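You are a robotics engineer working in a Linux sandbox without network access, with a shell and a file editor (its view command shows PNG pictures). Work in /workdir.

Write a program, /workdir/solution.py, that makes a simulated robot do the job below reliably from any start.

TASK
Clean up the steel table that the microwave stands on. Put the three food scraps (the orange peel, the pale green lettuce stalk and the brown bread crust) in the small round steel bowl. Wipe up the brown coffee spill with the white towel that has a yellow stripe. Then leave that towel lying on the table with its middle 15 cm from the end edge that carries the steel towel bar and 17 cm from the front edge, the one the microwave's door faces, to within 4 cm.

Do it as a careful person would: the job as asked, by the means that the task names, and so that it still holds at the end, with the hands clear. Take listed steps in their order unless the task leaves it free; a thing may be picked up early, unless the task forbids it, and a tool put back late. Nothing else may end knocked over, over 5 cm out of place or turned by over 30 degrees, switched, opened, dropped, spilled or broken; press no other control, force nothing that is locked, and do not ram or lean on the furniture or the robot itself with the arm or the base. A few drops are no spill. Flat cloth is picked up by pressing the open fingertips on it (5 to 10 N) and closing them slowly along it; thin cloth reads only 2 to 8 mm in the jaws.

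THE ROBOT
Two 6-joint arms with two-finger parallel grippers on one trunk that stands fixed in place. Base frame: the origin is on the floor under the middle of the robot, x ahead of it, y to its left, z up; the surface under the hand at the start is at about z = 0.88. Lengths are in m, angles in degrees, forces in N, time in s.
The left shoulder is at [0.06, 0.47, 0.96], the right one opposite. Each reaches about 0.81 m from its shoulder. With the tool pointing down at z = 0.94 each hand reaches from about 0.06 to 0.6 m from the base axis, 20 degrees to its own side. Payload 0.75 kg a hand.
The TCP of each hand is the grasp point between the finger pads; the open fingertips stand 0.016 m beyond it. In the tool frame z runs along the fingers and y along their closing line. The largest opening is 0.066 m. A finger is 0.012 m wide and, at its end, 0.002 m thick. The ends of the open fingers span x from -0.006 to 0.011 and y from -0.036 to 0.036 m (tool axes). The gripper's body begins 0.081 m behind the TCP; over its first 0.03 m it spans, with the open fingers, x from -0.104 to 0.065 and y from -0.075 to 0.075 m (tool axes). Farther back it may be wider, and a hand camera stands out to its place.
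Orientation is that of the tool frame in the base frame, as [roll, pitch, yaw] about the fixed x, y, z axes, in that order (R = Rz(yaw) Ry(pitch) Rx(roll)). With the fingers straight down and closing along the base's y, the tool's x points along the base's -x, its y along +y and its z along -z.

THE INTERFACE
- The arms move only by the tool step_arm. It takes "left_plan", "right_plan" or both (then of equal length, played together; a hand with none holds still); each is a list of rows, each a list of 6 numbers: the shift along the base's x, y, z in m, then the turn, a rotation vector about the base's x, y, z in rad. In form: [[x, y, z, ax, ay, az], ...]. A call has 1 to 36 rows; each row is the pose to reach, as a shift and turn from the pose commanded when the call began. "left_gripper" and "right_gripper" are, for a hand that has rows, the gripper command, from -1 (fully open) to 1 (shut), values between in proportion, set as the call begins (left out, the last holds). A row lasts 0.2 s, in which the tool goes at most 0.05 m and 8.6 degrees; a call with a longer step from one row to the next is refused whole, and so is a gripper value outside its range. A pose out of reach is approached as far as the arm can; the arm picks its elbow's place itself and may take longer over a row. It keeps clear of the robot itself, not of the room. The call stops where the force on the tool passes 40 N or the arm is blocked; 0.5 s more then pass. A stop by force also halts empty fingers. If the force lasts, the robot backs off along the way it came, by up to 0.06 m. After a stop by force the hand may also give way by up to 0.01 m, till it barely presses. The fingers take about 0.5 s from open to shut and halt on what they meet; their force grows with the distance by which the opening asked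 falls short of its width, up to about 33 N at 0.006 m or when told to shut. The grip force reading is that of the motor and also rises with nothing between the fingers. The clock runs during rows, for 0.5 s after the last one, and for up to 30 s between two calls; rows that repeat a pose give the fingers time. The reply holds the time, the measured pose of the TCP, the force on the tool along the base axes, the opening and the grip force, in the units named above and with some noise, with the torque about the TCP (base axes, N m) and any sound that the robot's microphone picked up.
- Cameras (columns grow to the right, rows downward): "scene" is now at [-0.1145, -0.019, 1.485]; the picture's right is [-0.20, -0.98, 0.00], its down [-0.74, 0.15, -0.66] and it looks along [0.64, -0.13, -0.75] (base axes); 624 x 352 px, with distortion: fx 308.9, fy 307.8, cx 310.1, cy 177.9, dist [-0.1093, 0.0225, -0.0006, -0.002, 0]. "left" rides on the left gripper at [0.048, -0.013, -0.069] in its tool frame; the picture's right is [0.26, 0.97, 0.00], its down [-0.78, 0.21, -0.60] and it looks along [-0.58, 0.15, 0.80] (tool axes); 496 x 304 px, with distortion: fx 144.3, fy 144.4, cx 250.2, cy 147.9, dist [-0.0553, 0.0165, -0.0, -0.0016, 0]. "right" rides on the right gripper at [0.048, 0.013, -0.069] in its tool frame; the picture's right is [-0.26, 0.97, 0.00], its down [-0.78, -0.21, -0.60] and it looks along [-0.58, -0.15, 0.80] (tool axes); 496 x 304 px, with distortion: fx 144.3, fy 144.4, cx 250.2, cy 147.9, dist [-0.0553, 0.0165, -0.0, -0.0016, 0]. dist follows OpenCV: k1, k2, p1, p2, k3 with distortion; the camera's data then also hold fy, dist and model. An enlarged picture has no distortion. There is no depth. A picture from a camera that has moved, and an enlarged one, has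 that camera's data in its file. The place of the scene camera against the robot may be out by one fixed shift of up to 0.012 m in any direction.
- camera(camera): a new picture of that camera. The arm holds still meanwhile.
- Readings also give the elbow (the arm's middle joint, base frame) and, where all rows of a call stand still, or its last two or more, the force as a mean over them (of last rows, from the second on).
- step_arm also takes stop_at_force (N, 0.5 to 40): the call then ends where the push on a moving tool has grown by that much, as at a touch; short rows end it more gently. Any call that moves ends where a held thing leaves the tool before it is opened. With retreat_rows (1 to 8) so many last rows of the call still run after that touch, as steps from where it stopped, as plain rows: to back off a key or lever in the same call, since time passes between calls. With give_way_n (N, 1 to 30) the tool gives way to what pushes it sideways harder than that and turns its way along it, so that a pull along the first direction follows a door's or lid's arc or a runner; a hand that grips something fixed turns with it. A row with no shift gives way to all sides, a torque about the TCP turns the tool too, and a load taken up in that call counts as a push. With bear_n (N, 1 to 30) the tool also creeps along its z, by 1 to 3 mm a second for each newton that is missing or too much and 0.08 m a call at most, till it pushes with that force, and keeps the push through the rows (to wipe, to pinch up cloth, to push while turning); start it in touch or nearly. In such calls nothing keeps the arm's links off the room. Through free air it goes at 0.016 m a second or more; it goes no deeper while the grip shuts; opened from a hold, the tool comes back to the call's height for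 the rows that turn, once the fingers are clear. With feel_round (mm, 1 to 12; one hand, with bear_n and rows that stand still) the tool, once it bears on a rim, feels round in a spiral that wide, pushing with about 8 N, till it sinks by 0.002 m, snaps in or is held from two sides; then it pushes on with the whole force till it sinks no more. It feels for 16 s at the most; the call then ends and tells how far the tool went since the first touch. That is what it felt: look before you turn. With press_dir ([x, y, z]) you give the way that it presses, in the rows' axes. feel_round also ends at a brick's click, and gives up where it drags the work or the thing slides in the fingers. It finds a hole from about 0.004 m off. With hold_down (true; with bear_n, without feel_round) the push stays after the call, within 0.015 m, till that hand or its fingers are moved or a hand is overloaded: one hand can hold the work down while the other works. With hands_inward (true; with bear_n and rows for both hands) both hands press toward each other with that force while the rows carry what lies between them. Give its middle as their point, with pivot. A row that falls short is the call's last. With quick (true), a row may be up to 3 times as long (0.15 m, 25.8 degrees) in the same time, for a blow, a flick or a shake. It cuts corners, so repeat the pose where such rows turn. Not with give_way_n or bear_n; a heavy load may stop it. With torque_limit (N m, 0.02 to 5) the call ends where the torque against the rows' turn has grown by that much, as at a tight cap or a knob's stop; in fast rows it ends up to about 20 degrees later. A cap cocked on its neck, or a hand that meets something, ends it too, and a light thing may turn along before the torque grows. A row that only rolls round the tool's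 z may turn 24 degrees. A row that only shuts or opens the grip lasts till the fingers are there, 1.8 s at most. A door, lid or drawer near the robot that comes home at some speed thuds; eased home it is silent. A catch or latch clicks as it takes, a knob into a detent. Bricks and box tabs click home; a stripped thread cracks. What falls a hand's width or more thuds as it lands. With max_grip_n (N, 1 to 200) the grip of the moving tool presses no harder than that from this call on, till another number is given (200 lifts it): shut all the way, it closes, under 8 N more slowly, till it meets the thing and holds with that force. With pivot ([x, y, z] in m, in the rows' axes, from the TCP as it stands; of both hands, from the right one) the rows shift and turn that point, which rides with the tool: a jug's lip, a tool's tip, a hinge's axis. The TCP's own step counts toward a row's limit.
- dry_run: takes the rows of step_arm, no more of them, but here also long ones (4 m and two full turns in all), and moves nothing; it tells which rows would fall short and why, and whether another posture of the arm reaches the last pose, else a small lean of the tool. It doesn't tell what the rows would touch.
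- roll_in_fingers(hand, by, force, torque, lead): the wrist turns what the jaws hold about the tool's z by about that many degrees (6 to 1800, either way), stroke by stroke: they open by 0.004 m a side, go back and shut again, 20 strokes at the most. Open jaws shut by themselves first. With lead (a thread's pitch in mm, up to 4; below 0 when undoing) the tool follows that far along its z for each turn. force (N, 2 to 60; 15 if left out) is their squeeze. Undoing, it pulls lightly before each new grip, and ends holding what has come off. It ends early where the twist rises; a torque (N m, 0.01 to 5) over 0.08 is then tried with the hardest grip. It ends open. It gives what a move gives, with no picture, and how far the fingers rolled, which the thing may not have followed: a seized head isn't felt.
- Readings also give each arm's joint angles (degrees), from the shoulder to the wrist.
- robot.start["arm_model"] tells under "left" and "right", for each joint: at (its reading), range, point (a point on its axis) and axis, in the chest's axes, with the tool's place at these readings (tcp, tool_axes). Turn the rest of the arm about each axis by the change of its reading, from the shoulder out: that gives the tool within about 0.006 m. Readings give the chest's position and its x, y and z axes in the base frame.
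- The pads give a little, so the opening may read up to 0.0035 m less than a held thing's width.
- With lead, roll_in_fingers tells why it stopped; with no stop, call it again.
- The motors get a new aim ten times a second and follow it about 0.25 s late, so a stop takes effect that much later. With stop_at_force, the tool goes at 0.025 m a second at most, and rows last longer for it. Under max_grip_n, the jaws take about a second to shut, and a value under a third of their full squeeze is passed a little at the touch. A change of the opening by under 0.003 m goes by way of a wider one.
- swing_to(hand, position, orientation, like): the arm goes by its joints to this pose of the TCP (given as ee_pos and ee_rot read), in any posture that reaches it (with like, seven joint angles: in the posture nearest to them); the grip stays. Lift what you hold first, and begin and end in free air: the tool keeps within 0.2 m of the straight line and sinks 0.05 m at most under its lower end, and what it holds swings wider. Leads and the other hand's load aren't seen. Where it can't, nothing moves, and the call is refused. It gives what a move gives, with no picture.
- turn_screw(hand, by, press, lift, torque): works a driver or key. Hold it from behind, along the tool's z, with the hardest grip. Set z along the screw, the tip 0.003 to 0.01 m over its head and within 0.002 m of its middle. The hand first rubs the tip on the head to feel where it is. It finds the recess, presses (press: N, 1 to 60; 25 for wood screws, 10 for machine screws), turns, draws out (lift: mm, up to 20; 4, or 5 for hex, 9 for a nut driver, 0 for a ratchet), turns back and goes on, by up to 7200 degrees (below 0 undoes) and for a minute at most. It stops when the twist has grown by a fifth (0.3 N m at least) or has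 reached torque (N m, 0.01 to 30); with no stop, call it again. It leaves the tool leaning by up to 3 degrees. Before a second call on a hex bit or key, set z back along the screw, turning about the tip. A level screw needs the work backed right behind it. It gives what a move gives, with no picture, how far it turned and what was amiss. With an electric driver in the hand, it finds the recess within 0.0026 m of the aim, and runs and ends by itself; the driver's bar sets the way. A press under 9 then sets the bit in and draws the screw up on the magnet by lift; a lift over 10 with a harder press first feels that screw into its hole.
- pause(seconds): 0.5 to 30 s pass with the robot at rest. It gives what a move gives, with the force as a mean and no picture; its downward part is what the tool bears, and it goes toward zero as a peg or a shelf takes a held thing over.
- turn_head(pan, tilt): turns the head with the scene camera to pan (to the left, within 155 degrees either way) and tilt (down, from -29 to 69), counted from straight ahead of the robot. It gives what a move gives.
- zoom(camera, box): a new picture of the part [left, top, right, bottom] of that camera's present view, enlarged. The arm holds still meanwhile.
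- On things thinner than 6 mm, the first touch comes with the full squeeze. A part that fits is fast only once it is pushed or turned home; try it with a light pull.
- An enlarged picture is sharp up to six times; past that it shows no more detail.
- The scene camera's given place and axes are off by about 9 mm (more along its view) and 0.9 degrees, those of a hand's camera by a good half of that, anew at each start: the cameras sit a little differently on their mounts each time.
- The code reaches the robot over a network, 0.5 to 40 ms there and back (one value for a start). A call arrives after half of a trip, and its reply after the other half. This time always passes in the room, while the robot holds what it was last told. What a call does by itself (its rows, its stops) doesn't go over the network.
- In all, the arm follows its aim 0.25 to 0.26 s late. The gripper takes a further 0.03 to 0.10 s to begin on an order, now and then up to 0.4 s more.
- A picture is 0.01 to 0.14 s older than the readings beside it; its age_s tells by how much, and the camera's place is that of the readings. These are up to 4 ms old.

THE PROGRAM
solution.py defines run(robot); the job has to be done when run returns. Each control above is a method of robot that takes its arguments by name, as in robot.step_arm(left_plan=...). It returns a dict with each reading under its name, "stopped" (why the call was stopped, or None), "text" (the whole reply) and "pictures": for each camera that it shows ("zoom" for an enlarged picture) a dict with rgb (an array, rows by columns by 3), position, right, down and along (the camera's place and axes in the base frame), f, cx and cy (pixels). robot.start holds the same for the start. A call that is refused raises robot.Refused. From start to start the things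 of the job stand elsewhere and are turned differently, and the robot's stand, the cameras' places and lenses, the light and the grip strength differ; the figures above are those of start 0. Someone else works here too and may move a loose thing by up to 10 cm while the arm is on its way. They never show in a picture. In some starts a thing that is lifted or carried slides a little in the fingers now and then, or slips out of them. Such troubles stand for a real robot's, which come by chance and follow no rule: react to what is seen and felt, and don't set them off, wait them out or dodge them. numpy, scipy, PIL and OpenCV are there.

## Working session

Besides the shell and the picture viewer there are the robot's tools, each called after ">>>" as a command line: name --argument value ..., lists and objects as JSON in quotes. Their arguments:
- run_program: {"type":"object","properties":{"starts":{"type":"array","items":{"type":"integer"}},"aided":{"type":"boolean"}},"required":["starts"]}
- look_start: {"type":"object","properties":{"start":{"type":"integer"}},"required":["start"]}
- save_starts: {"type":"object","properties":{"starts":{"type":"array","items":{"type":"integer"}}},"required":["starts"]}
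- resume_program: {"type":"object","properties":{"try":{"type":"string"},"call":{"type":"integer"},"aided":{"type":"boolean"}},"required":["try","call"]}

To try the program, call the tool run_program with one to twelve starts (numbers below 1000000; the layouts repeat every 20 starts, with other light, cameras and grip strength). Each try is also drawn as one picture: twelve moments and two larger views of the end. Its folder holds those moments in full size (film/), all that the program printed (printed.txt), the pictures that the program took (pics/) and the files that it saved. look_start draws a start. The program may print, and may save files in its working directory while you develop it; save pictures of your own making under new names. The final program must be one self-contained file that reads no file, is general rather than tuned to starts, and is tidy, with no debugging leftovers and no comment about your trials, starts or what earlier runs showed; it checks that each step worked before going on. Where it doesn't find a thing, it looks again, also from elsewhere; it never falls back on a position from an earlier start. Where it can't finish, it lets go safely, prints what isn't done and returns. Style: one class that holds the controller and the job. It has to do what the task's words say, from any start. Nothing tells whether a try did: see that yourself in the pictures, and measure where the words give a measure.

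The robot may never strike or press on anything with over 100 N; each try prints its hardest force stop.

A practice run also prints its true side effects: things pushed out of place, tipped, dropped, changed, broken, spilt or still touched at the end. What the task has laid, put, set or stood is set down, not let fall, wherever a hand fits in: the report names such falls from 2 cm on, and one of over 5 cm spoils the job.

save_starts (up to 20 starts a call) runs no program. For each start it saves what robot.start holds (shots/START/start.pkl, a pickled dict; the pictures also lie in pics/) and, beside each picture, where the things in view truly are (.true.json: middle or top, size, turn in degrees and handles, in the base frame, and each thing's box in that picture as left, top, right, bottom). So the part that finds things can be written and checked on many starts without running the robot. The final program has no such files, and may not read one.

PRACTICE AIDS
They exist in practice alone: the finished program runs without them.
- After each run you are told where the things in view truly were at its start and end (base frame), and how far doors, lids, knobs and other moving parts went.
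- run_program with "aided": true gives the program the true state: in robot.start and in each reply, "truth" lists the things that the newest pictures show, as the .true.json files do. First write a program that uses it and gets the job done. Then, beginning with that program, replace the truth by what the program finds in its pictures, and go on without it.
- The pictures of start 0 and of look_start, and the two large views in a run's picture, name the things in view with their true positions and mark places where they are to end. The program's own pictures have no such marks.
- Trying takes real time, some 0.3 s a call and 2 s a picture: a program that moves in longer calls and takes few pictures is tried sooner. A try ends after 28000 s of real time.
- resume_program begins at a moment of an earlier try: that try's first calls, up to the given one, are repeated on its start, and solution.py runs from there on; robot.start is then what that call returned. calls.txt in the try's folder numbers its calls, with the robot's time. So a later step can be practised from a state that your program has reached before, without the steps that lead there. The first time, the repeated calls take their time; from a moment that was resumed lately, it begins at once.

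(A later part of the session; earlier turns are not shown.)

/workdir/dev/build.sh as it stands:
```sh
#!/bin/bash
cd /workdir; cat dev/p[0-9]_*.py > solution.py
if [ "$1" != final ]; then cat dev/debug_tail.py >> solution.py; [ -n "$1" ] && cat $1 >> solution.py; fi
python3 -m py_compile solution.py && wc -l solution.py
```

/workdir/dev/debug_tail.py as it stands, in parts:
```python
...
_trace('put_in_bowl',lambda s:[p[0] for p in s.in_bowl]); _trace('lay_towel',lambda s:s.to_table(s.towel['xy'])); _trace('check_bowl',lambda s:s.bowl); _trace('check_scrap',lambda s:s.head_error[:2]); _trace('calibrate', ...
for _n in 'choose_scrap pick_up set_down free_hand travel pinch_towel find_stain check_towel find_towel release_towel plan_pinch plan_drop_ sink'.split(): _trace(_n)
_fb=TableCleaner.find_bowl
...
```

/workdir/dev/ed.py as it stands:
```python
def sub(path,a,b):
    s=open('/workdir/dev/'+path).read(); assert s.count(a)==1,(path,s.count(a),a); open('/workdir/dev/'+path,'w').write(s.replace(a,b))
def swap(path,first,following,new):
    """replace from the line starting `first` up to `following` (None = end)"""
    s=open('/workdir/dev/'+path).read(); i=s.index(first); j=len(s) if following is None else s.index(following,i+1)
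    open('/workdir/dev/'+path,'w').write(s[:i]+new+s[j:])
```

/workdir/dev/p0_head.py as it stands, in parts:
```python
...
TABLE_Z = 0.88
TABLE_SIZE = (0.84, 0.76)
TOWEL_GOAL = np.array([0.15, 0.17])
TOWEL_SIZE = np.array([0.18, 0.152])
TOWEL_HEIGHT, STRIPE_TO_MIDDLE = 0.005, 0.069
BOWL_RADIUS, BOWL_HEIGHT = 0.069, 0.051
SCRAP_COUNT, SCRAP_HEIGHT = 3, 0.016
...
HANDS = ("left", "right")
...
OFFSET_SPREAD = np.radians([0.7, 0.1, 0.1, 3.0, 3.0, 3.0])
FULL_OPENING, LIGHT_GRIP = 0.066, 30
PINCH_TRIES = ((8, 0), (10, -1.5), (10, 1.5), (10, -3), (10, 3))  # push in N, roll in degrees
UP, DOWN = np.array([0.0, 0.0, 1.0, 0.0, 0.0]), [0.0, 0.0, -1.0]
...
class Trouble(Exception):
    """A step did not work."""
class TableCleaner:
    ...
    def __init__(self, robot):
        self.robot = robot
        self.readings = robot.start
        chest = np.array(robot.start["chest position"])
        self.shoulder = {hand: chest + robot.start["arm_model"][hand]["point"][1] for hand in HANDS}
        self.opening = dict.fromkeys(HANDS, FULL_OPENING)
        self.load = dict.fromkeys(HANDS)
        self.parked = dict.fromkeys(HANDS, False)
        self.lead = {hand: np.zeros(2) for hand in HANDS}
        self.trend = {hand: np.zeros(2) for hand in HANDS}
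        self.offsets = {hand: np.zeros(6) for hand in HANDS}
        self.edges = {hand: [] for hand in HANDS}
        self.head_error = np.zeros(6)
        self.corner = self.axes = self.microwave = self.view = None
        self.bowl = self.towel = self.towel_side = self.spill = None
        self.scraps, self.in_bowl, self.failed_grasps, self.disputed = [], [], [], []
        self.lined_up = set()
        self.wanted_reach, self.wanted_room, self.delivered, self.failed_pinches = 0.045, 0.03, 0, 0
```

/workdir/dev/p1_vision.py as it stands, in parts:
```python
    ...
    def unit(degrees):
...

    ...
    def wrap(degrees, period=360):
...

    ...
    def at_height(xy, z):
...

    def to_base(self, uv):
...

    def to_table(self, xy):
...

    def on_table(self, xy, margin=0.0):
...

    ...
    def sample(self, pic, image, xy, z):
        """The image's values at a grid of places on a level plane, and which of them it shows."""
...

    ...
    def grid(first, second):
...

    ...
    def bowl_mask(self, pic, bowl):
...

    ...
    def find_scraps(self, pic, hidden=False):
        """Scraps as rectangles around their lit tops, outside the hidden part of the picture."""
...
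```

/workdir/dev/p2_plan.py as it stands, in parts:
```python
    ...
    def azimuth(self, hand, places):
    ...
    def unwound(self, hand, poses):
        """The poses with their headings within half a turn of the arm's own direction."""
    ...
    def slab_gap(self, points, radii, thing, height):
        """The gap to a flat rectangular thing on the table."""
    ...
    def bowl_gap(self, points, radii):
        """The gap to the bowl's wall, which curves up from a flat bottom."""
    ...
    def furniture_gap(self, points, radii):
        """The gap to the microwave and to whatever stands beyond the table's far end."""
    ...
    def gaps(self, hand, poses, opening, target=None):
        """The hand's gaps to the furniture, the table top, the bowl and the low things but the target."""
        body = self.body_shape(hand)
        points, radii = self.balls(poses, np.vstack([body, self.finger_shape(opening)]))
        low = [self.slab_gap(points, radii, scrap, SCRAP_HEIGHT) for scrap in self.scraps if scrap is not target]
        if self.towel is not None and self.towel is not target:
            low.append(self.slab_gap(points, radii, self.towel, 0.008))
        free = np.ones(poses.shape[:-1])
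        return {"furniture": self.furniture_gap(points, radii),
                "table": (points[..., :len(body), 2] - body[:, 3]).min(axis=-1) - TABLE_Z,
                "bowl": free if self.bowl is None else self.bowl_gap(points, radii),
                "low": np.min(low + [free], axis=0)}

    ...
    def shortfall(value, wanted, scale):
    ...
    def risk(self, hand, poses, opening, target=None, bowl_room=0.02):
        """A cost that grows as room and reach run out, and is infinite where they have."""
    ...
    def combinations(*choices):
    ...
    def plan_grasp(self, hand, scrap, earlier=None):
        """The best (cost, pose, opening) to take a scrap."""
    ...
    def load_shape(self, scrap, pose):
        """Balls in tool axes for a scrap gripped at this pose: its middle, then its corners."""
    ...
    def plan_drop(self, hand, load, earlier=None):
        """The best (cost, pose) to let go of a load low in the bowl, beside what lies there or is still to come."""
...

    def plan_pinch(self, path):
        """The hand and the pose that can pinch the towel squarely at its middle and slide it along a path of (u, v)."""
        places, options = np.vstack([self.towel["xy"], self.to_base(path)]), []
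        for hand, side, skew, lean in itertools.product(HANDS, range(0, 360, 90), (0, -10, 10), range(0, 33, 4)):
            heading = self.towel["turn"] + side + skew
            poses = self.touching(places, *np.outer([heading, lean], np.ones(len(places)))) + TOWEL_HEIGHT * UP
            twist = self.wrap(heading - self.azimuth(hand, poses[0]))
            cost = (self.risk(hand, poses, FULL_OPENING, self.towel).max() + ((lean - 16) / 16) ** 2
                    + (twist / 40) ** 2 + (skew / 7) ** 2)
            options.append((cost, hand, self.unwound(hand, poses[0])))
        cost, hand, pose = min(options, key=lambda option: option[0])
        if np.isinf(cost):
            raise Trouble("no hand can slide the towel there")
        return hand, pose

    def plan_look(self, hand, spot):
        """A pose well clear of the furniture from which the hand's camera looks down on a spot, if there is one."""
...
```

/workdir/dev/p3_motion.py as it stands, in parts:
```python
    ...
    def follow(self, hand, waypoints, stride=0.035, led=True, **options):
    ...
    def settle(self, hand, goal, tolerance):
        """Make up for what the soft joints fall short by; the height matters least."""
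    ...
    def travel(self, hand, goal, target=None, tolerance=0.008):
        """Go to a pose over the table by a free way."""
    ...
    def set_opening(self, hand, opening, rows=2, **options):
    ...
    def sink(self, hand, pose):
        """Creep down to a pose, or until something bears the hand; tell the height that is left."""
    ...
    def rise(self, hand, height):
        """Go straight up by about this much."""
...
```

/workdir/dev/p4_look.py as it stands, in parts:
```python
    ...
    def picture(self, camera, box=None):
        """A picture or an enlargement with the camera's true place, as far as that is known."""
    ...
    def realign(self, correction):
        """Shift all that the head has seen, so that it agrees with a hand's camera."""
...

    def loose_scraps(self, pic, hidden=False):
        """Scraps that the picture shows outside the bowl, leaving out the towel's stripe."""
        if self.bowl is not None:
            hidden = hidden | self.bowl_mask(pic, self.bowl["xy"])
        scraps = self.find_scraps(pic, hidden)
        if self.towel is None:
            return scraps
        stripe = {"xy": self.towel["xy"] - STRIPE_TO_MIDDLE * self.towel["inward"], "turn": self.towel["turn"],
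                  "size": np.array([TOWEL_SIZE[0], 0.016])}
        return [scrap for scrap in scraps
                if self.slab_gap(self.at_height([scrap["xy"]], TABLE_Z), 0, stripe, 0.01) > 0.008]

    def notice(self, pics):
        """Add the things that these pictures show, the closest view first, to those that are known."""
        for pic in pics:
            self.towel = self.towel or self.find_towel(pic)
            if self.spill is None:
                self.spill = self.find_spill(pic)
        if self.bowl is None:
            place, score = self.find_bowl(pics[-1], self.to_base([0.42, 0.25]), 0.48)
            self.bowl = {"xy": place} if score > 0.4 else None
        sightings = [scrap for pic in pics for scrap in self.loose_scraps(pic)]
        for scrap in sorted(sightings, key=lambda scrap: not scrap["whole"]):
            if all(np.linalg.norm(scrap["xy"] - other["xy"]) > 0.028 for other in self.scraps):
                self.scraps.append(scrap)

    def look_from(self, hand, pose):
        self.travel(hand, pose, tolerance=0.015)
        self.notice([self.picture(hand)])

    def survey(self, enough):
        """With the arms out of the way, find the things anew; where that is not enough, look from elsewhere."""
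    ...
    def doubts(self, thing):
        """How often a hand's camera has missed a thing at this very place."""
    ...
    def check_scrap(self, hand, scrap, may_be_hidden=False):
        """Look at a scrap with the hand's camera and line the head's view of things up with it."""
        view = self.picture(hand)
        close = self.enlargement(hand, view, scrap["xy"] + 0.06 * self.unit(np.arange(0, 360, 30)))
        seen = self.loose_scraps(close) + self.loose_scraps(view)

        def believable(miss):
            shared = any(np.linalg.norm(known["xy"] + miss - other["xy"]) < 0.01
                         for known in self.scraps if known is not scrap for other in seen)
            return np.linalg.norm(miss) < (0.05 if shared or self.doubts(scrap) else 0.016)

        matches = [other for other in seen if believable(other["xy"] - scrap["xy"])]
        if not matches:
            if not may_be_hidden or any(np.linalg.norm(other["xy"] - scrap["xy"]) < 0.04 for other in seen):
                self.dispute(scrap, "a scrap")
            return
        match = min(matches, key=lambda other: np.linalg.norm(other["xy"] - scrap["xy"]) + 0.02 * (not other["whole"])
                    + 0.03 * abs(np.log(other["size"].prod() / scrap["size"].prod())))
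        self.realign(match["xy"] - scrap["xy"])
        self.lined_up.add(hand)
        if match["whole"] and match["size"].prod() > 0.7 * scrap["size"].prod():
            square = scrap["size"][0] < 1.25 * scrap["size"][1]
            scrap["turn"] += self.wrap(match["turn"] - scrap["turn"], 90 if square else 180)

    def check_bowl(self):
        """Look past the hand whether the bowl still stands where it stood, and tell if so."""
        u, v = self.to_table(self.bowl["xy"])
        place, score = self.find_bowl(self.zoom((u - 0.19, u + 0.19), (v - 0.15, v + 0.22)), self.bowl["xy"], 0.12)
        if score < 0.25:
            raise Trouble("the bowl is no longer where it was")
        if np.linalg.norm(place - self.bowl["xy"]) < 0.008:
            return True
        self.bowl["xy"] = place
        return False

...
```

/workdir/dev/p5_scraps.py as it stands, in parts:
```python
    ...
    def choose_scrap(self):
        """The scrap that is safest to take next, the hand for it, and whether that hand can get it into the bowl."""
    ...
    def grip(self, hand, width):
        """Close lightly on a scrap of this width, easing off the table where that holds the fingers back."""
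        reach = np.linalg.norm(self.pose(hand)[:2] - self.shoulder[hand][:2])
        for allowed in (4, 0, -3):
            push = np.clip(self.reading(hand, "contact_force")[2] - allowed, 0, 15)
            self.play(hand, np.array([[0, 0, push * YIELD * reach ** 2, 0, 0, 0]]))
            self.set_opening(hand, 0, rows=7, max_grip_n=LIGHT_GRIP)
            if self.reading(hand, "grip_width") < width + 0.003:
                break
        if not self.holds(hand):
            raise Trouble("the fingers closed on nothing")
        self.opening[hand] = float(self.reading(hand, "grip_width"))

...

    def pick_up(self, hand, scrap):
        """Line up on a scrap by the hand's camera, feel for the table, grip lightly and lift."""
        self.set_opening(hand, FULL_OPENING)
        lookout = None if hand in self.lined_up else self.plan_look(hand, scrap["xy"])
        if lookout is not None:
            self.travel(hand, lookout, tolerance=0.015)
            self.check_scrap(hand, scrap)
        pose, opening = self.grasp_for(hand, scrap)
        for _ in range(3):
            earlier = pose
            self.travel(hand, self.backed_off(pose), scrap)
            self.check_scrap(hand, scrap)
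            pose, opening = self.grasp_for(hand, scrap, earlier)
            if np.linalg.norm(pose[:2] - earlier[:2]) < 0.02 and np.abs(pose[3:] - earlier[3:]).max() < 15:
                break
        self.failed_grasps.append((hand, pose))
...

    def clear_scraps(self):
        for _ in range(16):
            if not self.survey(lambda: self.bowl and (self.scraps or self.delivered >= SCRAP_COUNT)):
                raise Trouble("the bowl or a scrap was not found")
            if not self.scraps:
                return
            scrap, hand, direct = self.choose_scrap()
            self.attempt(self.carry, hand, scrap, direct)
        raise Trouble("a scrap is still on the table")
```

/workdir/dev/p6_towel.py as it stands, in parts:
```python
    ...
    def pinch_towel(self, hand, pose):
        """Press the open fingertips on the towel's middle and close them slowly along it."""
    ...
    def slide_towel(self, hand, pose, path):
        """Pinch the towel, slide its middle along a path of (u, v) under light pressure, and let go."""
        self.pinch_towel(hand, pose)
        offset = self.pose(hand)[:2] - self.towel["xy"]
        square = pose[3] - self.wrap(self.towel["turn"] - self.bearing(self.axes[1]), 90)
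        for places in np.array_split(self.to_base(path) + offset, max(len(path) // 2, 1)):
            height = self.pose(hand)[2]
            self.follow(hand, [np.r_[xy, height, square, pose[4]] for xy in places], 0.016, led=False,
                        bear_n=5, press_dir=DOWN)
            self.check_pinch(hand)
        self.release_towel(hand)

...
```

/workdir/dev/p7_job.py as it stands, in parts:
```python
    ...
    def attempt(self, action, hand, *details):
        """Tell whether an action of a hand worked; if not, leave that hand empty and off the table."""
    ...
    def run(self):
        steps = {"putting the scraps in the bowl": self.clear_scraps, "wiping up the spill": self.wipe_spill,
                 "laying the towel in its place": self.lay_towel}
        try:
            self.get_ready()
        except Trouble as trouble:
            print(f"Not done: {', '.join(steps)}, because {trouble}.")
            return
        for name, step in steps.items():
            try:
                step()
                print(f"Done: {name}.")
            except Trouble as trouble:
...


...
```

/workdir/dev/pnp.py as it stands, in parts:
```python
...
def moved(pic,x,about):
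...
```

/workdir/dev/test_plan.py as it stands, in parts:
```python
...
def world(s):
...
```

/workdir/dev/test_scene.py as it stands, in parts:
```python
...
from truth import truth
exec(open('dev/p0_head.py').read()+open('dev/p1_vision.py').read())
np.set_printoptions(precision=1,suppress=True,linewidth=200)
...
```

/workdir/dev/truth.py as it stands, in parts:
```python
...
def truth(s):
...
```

```bash
cd /workdir; cp -r dev /tmp/dev_bak_022; python3 - <<'E'
import sys; sys.path.insert(0,'dev')
from ed import *
sub('p0_head.py','FULL_OPENING, LIGHT_GRIP = 0.066, 30\n','FULL_OPENING, RIM_OPENING, LIGHT_GRIP = 0.066, 0.042, 15\n')
sub('p0_head.py','''        self.lined_up = set()
''','''        self.lined_up, self.bowl_shift = {}, np.zeros(2)
''')
# planning
sub('p2_plan.py','''"bowl": free if self.bowl is None else self.bowl_gap(points, radii),''','''"bowl": free if self.bowl is None or self.bowl is target else self.bowl_gap(points, radii),''')
sub('p2_plan.py','''    def plan_pinch(self, path):''','''    def plan_rim_hold(self, hand, shift):
        """The best (cost, pose) to hold the bowl by its rim and slide it this far over free table."""
        way = np.linspace(0, 1, 5)[:, None] * np.r_[shift, 0, 0, 0]
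        places = self.at_height(self.bowl["xy"] + way[1:, :2], TABLE_Z)
        gaps = [self.slab_gap(places, 0.8 * BOWL_RADIUS, thing, SCRAP_HEIGHT)
                for thing in (self.towel, *self.scraps) if thing is not None]
        if min(gaps + [self.furniture_gap(places, BOWL_RADIUS + 0.02)]) < 0 or not self.on_table(places[-1], 0.06):
            return np.inf, None
        spoke, side, lean = self.combinations(np.arange(0, 360, 15), [90, -90], [0, 10, 20, 30])
        rim = self.at_height(self.bowl["xy"] + BOWL_RADIUS * self.unit(spoke), TABLE_Z + BOWL_HEIGHT)
        poses = np.column_stack([rim, spoke + side, lean])
        cost = (self.risk(hand, poses + way[:, None], RIM_OPENING, self.bowl).max(axis=0) + (lean / 20) ** 2
                + (self.wrap(poses[:, 3] - self.azimuth(hand, poses)) / 60) ** 2)
        return cost.min(), self.unwound(hand, poses[cost.argmin()])

    def plan_room(self, scrap):
        """The hand and the shift of the bowl that free a hemmed-in scrap, if that is worth it."""
        bowl = self.bowl

        def difficulty(shift):
            self.bowl = {"xy": bowl["xy"] + shift}
            cost = min(self.plan_grasp(hand, scrap)[0] for hand in HANDS)
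            self.bowl = bowl
            return cost

        best = (difficulty(0) - 8, None)
        for far, turn in itertools.product((0.04, 0.08, 0.12), range(0, 360, 30)) if best[0] > 8 else ():
            shift = far * self.unit(turn)
            cost, hand = min((self.plan_rim_hold(hand, shift)[0] + far / 0.06, hand) for hand in HANDS)
            if cost < best[0] and cost + difficulty(shift) < best[0]:
                best = (cost + difficulty(shift), (hand, shift))
        return best[1]

    def plan_pinch(self, path):''')
# looking
sub('p4_look.py','''    def loose_scraps(self, pic, hidden=False):
        """Scraps that the picture shows outside the bowl, leaving out the towel's stripe."""
        if self.bowl is not None:
            hidden = hidden | self.bowl_mask(pic, self.bowl["xy"])
        scraps = self.find_scraps(pic, hidden)
''','''    def switch_to(self, hand):
        """Line the head's view up as this hand's camera last did, and tell by how much things moved."""
        correction = self.lined_up.get(hand, np.zeros(2)) - self.head_error[:2]
        self.realign(correction)
        return correction

    def loose_scraps(self, pic):
        """Scraps that the picture shows outside the bowl, leaving out the towel's stripe."""
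        scraps = self.find_scraps(pic, self.bowl is not None and self.bowl_mask(pic, self.bowl["xy"]))
''')
swap('p4_look.py','''        sightings = [scrap for pic in pics''','''    def look_from(''','''        sightings, self.scraps = self.scraps + [scrap for pic in pics for scrap in self.loose_scraps(pic)], []
        for scrap in sorted(sightings, key=lambda scrap: 0 if scrap["whole"] else 1 / scrap["size"].prod()):
            if all(np.linalg.norm(scrap["xy"] - other["xy"]) > 0.028 for other in self.scraps):
                self.scraps.append(scrap)

''')
sub('p4_look.py','''        self.travel(hand, pose, tolerance=0.015)
        self.notice([self.picture(hand)])
''','''        self.switch_to(hand)
        self.travel(hand, pose, tolerance=0.015)
        self.notice([self.picture(hand)])
''')
sub('p4_look.py','''        seen = self.loose_scraps(close) + self.loose_scraps(view)
''','''        seen = self.loose_scraps(close) + self.loose_scraps(view)
        corners = scrap["xy"] + self.grid([-0.012, 0.012], [-0.012, 0.012])
        if self.sample(view, np.uint8(self.bowl_mask(view, self.bowl["xy"])), corners, TABLE_Z + SCRAP_HEIGHT)[0].any():
            return
''')
swap('p4_look.py','''        self.realign(match["xy"] - scrap["xy"])''','''    def check_bowl(''','''        share = match["size"].prod() / scrap["size"].prod()
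        if share > 1.25 and not scrap["whole"]:
            scrap.update(match)
            return
        self.realign(match["xy"] - scrap["xy"])
        self.lined_up[hand] = self.head_error[:2].copy()
        if match["whole"] and share > 0.7:
            square = scrap["size"][0] < 1.25 * scrap["size"][1]
            scrap["turn"] += self.wrap(match["turn"] - scrap["turn"], 90 if square else 180)

''')
sub('p4_look.py','''            return np.linalg.norm(miss) < (0.05 if shared or self.doubts(scrap) else 0.016)''','''            return np.linalg.norm(miss) < (0.05 if shared or self.doubts(scrap) else 0.016 if scrap["whole"] else 0.025)''')
# scraps
sub('p5_scraps.py','''        for allowed in (4, 0, -3):''','''        for allowed in (4, -2):''')
sub('p5_scraps.py','''self.set_opening(hand, 0, rows=7, max_grip_n=LIGHT_GRIP)''','''self.set_opening(hand, 0, rows=6, max_grip_n=LIGHT_GRIP)''')
sub('p5_scraps.py','''    def pick_up(self, hand, scrap):
        """Line up on a scrap by the hand's camera, feel for the table, grip lightly and lift."""
        self.set_opening(hand, FULL_OPENING)
        lookout = None if hand in self.lined_up else self.plan_look(hand, scrap["xy"])
        if lookout is not None:
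            self.travel(hand, lookout, tolerance=0.015)
            self.check_scrap(hand, scrap)
''','''    def line_up(self, hand, scrap):
        """Look at a scrap from well clear of things, if the hand is new to the job or the head sees too little."""
        self.switch_to(hand)
        self.set_opening(hand, FULL_OPENING)
        lookout = None if hand in self.lined_up and scrap["whole"] else self.plan_look(hand, scrap["xy"])
        if lookout is not None:
            self.travel(hand, lookout, tolerance=0.015)
            self.check_scrap(hand, scrap)

    def pick_up(self, hand, scrap):
        """Line up on a scrap by the hand's camera, feel for the table, grip lightly and lift."""
        self.line_up(hand, scrap)
''')
swap('p5_scraps.py','''    def clear_scraps(self):''',None,'''    def slide_bowl(self, hand, shift, scrap=None):
        """Take the bowl by its rim and slide it this far."""
        self.switch_to(hand)
        if scrap is not None:
            self.line_up(hand, scrap)
        cost, pose = self.plan_rim_hold(hand, shift)
        if np.isinf(cost):
            raise Trouble("there is no room to slide the bowl")
        self.set_opening(hand, RIM_OPENING)
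        self.travel(hand, pose + 0.05 * UP, tolerance=0.007)
        if not self.check_bowl():
            raise Trouble("the bowl is no longer where it was")
        if self.sink(hand, pose) > 0.008:
            raise Trouble("the fingers touched something above the rim")
        self.set_opening(hand, 0, rows=6, max_grip_n=LIGHT_GRIP)
        start = self.pose(hand)
        goal = start + np.r_[shift, 0.003, 0, 0]
        try:
            self.follow(hand, [goal], 0.01)
            self.settle(hand, goal, 0.008)
        finally:
            self.bowl_shift += (self.pose(hand) - start)[:2]
            self.bowl["xy"] = self.bowl["xy"] + (self.pose(hand) - start)[:2]
            self.set_opening(hand, RIM_OPENING, rows=4)
            self.rise(hand, 0.05)

    def clear_scraps(self):
        for _ in range(24):
            if not self.survey(lambda: self.bowl and (self.scraps or self.delivered >= SCRAP_COUNT)):
                raise Trouble("the bowl or a scrap was not found")
            if not self.scraps:
                return
            room = self.plan_room(self.scraps[0]) if len(self.scraps) == 1 else None
            if room is not None:
                self.attempt(self.slide_bowl, *room, self.scraps[0])
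            else:
                scrap, hand, direct = self.choose_scrap()
                self.attempt(self.carry, hand, scrap, direct)
        raise Trouble("a scrap is still on the table")

    def return_bowl(self):
        """Undo what the robot itself has shifted the bowl by."""
        for _ in range(5):
            if np.linalg.norm(self.bowl_shift) < 0.015:
                return
            if self.survey(lambda: self.bowl):
                hand = min(HANDS, key=lambda hand: self.plan_rim_hold(hand, -self.bowl_shift)[0])
                self.attempt(self.slide_bowl, hand, -self.bowl_shift)
        raise Trouble("it could not be slid back")
''')
sub('p7_job.py','''        steps = {"putting the scraps in the bowl": self.clear_scraps, "wiping up the spill": self.wipe_spill,
                 "laying the towel in its place": self.lay_towel}''','''        steps = {"putting the scraps in the bowl": self.clear_scraps, "leaving the bowl in its place": self.return_bowl,
                 "wiping up the spill": self.wipe_spill, "laying the towel in its place": self.lay_towel}''')
sub('p6_towel.py','''        self.pinch_towel(hand, pose)
        offset''','''        pose = pose + np.r_[self.switch_to(hand), 0, 0, 0]
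        self.pinch_towel(hand, pose)
        offset''')
E
dev/build.sh; cat > dev/t8.py <<'E'
import sys; sys.path.insert(0,'dev')
from test_plan import *
for s,ov in [(18,None),(18,((0.5,0.065),77)),(17,None),(11,None),(5,None),(6,None)]:
    c,T=world(s); sc=c.scraps[2]; c.scraps=[sc]
    if ov: sc['xy']=np.array(ov[0]); sc['turn']=ov[1]; c.bowl['xy']=np.array([0.405,0.086])
    t=time.time(); r=c.plan_room(sc); print(s,r,round(time.time()-t,1))
    if r:
        print('  rim',c.plan_rim_hold(*r), 'bowl uv',c.to_table(c.bowl['xy']),c.to_table(c.bowl['xy']+r[1])); c.bowl['xy']=c.bowl['xy']+r[1]
        for h in ('left','right'):
            cost,p,w=c.plan_grasp(h,sc); print('  ',h,cost,p,w, p is not None and c.plan_drop(h,c.load_shape(sc,p)), c.plan_rim_hold(h,-r[1]))
E
python3 dev/t8.py
```

```text
1476 solution.py
18 ('left', array([-0.069,  0.04 ])) 7.9
  rim (np.float64(0.004570410260873342), array([  0.34 ,   0.055,   0.931, -60.   ,   0.   ])) bowl uv [0.5   0.172] [0.54  0.103]
   left 11.781594099917506 [  0.527   0.07    0.899 -25.     52.   ] 0.066 (np.float64(1.722882167543721), array([  0.316,   0.15 ,   0.921, -51.48 ,   0.   ])) (np.float64(0.00010446223520156922), array([  0.271,   0.096,   0.931, -60.   ,   0.   ]))
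   right 24.967466004266353 [ 0.527  0.049  0.899 40.    52.   ] 0.066 (np.float64(2.819565412654664), array([ 0.324,  0.131,  0.915, 80.712, 40.   ])) (np.float64(2.3536830215456863), array([ 0.262,  0.13 ,  0.931, 90.   , 30.   ]))
18 ('left', array([-0.104,  0.06 ])) 9.1
  rim (np.float64(0.005068185811574176), array([  0.345,   0.051,   0.931, -60.   ,   0.   ])) bowl uv [0.496 0.177] [0.556 0.073]
   left 2.2492540747348375 [  0.492   0.067   0.899 -13.     48.   ] 0.066 (np.float64(1.2137692705069074), array([  0.288,   0.164,   0.915, -53.357,   0.   ])) (np.float64(0.0028040202207875137), array([  0.241,   0.111,   0.931, -60.   ,   0.   ]))
   right 16.38614981141054 [ 0.487  0.064  0.899 12.    52.   ] 0.066 (np.float64(3.407024452373552), array([ 0.3  ,  0.148,  0.915, 68.624, 40.   ])) (np.float64(2.5256640764431797), array([ 0.35 ,  0.097,  0.931, 45.   , 30.   ]))
17 None 0.0
11 None 0.4
5 None 0.0
6 None 0.2
```

```bash
cd /workdir; python3 - <<'E'
import sys; sys.path.insert(0,'dev')
from ed import *
sub('p0_head.py','''        self.lined_up, self.bowl_shift = {}, np.zeros(2)
''','''        self.lined_up = {}
''')
sub('p0_head.py','self.bowl = self.towel = self.towel_side = self.spill = None','self.bowl = self.bowl_home = self.towel = self.towel_side = self.spill = None')
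swap('p2_plan.py','''    def plan_room(self, scrap):''','''    def plan_pinch(''','''    def plan_room(self):
        """The hand and the shift of the bowl that give room to grasp, where all scraps left are hemmed in by it."""
        bowl = self.bowl

        def difficulty(shift):
            self.bowl = {"xy": bowl["xy"] + shift}
            cost = min(self.plan_grasp(hand, scrap)[0] for hand in HANDS for scrap in self.scraps)
            self.bowl = bowl
            return cost

        least, best = difficulty(0) - 8, None
        for far, turn in itertools.product((0.04, 0.08, 0.12), range(0, 360, 30)) if least > 8 else ():
            shift = far * self.unit(turn)
            cost, hand = min((self.plan_rim_hold(hand, shift)[0], hand) for hand in HANDS)
            cost += far / 0.06 + self.shortfall(self.to_table(bowl["xy"] + shift), 0.1, 0.015).sum()
            cost += difficulty(shift) if cost < least else 0
            if cost < least:
                least, best = cost, (hand, shift)
        return best

''')
swap('p5_scraps.py','''    def slide_bowl(self''',None,'''    def slide_bowl(self, hand, shift):
        """Take the bowl by its rim and slide it this far."""
        self.switch_to(hand)
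        if self.scraps:
            self.line_up(hand, self.scraps[0])
        cost, pose = self.plan_rim_hold(hand, shift)
        if np.isinf(cost):
            raise Trouble("there is no room to slide the bowl")
        self.set_opening(hand, RIM_OPENING)
        self.travel(hand, pose + 0.05 * UP, tolerance=0.007)
        if not self.check_bowl():
            raise Trouble("the bowl is no longer where it was")
        if self.bowl_home is None:
            self.bowl_home = self.to_table(self.bowl["xy"])
        if self.sink(hand, pose) > 0.008:
            raise Trouble("the fingers touched something above the rim")
        self.set_opening(hand, 0, rows=6, max_grip_n=LIGHT_GRIP)
        goal = self.pose(hand) + np.r_[shift, 0.003, 0, 0]
        try:
            self.follow(hand, [goal], 0.01)
            self.settle(hand, goal, 0.008)
        finally:
            self.bowl["xy"] = self.bowl["xy"] + shift
            self.set_opening(hand, RIM_OPENING, rows=4)
            self.rise(hand, 0.05)

    def clear_scraps(self):
        for _ in range(24):
            if not self.survey(lambda: self.bowl and (self.scraps or self.delivered >= SCRAP_COUNT)):
                raise Trouble("the bowl or a scrap was not found")
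            if not self.scraps:
                return
            room = self.plan_room()
            if room is not None:
                self.attempt(self.slide_bowl, *room)
            else:
                scrap, hand, direct = self.choose_scrap()
                self.attempt(self.carry, hand, scrap, direct)
        raise Trouble("a scrap is still on the table")

    def return_bowl(self):
        """Slide the bowl back if it had to make room."""
        if self.bowl_home is None:
            return
        for tolerance in (0.015, 0.02, 0.025, 0.03, 0.035):
            if not self.survey(lambda: self.bowl):
                raise Trouble("the bowl was not found")
            shift = self.to_base(self.bowl_home) - self.bowl["xy"]
            if np.linalg.norm(shift) < tolerance:
                return
            self.attempt(self.slide_bowl, min(HANDS, key=lambda hand: self.plan_rim_hold(hand, shift)[0]), shift)
        raise Trouble("the bowl could not be slid back")
''')
s=open('dev/debug_tail.py').read().replace("'choose_scrap pick_up","'choose_scrap plan_room slide_bowl switch_to pick_up"); open('dev/debug_tail.py','w').write(s)
E
sed -i 's/c.plan_room(sc)/c.plan_room()/' dev/t8.py; dev/build.sh;  python3 dev/t8.py | cut -c1-150
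```

```text
1481 solution.py
18 ('left', array([-0.069,  0.04 ])) 7.8
  rim (np.float64(0.004570410260873342), array([  0.34 ,   0.055,   0.931, -60.   ,   0.   ])) bowl uv [0.5   0.172] [0.54  0.103]
   left 11.781594099917506 [  0.527   0.07    0.899 -25.     52.   ] 0.066 (np.float64(1.722882167543721), array([  0.316,   0.15 ,   0.921, -51.48 , 
   right 24.967466004266353 [ 0.527  0.049  0.899 40.    52.   ] 0.066 (np.float64(2.819565412654664), array([ 0.324,  0.131,  0.915, 80.712, 40.   ])
18 ('left', array([-0.06 ,  0.104])) 7.0
  rim (np.float64(0.005068185811574176), array([  0.345,   0.051,   0.931, -60.   ,   0.   ])) bowl uv [0.496 0.177] [0.6   0.117]
   left 2.5202876205326037 [  0.493   0.067   0.899 -13.     44.   ] 0.066 (np.float64(1.2371486708114015), array([  0.329,   0.206,   0.915, -44.511,
   right 16.528012040055753 [ 0.487  0.064  0.899 12.    52.   ] 0.066 (np.float64(8.472257689933159), array([ 0.333,  0.168,  0.921, 66.639, 45.   ])
17 None 0.0
11 None 0.4
5 None 0.0
6 None 0.2
```

```bash
cd /workdir; for s in 120 125 137 130 138 131 128 135; do echo == $s; python3 - $s <<'E'
import sys,re,ast,numpy as np
sys.path.insert(0,'dev'); from truth import truth
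s=int(sys.argv[1]); T=truth(s%20); L=open(f'runs/021_start{s}/log.txt').read().split('\n')
ax=np.array([T['u'],T['v']]); co=T['corner']
last=None; out=[]
for l in L:
    if 'truth' in l:
        m=re.search(r"\('yellow', (\[[^]]*\])",l)
        if m: last=(np.array(eval(m.group(1)))[:2]-co)@ax.T
    if l.startswith('locate_table'): 
        c=eval(l.split('None')[1]); corner=np.array(c[0]); v=np.array(c[1]); u=np.array([-v[1],v[0]]); print('  corner err',((corner-co)@ax.T*1e3).round(0),'turn',round(np.degrees(np.arctan2(v@ax[0],v@ax[1])),1))
    if l.startswith('check_scrap') and 'TROUBLE' not in l: he=np.array(eval(l[l.rindex('['):]))
    if l.startswith('survey'):
        m=re.search(r"\{'xy': (\[[^]]*\]), 'turn': ([-0-9.]*), 'size': \[0.18",l[l.index("[{'xy'"):] if "[{'xy'" in l else '')
        if m and last is not None:
            h=he if 'he' in dir() else 0
            p=(np.array(eval(m.group(1)))-corner-h)@np.array([u,v]).T
            o=f"seen {(p*1e3).round(0)} true {(last*1e3).round(0)}"
            if not out or o[-14:]!=out[-1][-14:]: out.append(o)
print('  '+' | '.join(out))
E
done
```

```text
== 120
  corner err [2. 4.] turn -0.3
  seen [103. 117.] true [113. 120.] | seen [121. 135.] true [129. 138.] | seen [155. 163.] true [160. 172.]
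== 125
  corner err [19. -3.] turn 0.5
  seen [102. 116.] true [113. 120.] | seen [116. 134.] true [124. 138.] | seen [152. 176.] true [162. 183.]
== 137
  corner err [  3. -13.] turn 0.3
  seen [104. 117.] true [113. 120.] | seen [119. 131.] true [126. 133.] | seen [148. 164.] true [156. 167.]
== 130
  corner err [ 8. 15.] turn -1.0
  seen [105. 123.] true [113. 120.] | seen [120. 139.] true [126. 134.] | seen [152. 158.] true [157. 153.]
== 138
  corner err [17. -6.] turn 0.3
  seen [104. 115.] true [113. 120.] | seen [119. 115.] true [126. 121.] | seen [156. 170.] true [165. 174.]
== 131
  corner err [ 5. -9.] turn -0.5
  seen [105. 120.] true [113. 120.] | seen [131. 134.] true [136. 136.] | seen [159. 168.] true [164. 168.]
== 128
  corner err [12. -5.] turn -0.3
  seen [105. 116.] true [113. 120.] | seen [126. 122.] true [135. 125.] | seen [161. 163.] true [171. 167.]
== 135
  corner err [ 6. -8.] turn -0.3
  seen [104. 119.] true [113. 120.] | seen [118. 128.] true [126. 130.] | seen [160. 148.] true [160. 174.]
```

```bash
cd /workdir; python3 - <<'E'
import sys; sys.path.insert(0,'dev')
from ed import *
sub('p0_head.py','''TOWEL_GOAL = np.array([0.15, 0.17])
''','''# The table's edges are rounded, so that its flat top, from which u and v count, ends a little inside them.
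TOWEL_GOAL = np.array([0.15, 0.17]) - [0.008, 0.002]
''')
E
dev/build.sh
```

```text
1482 solution.py
```

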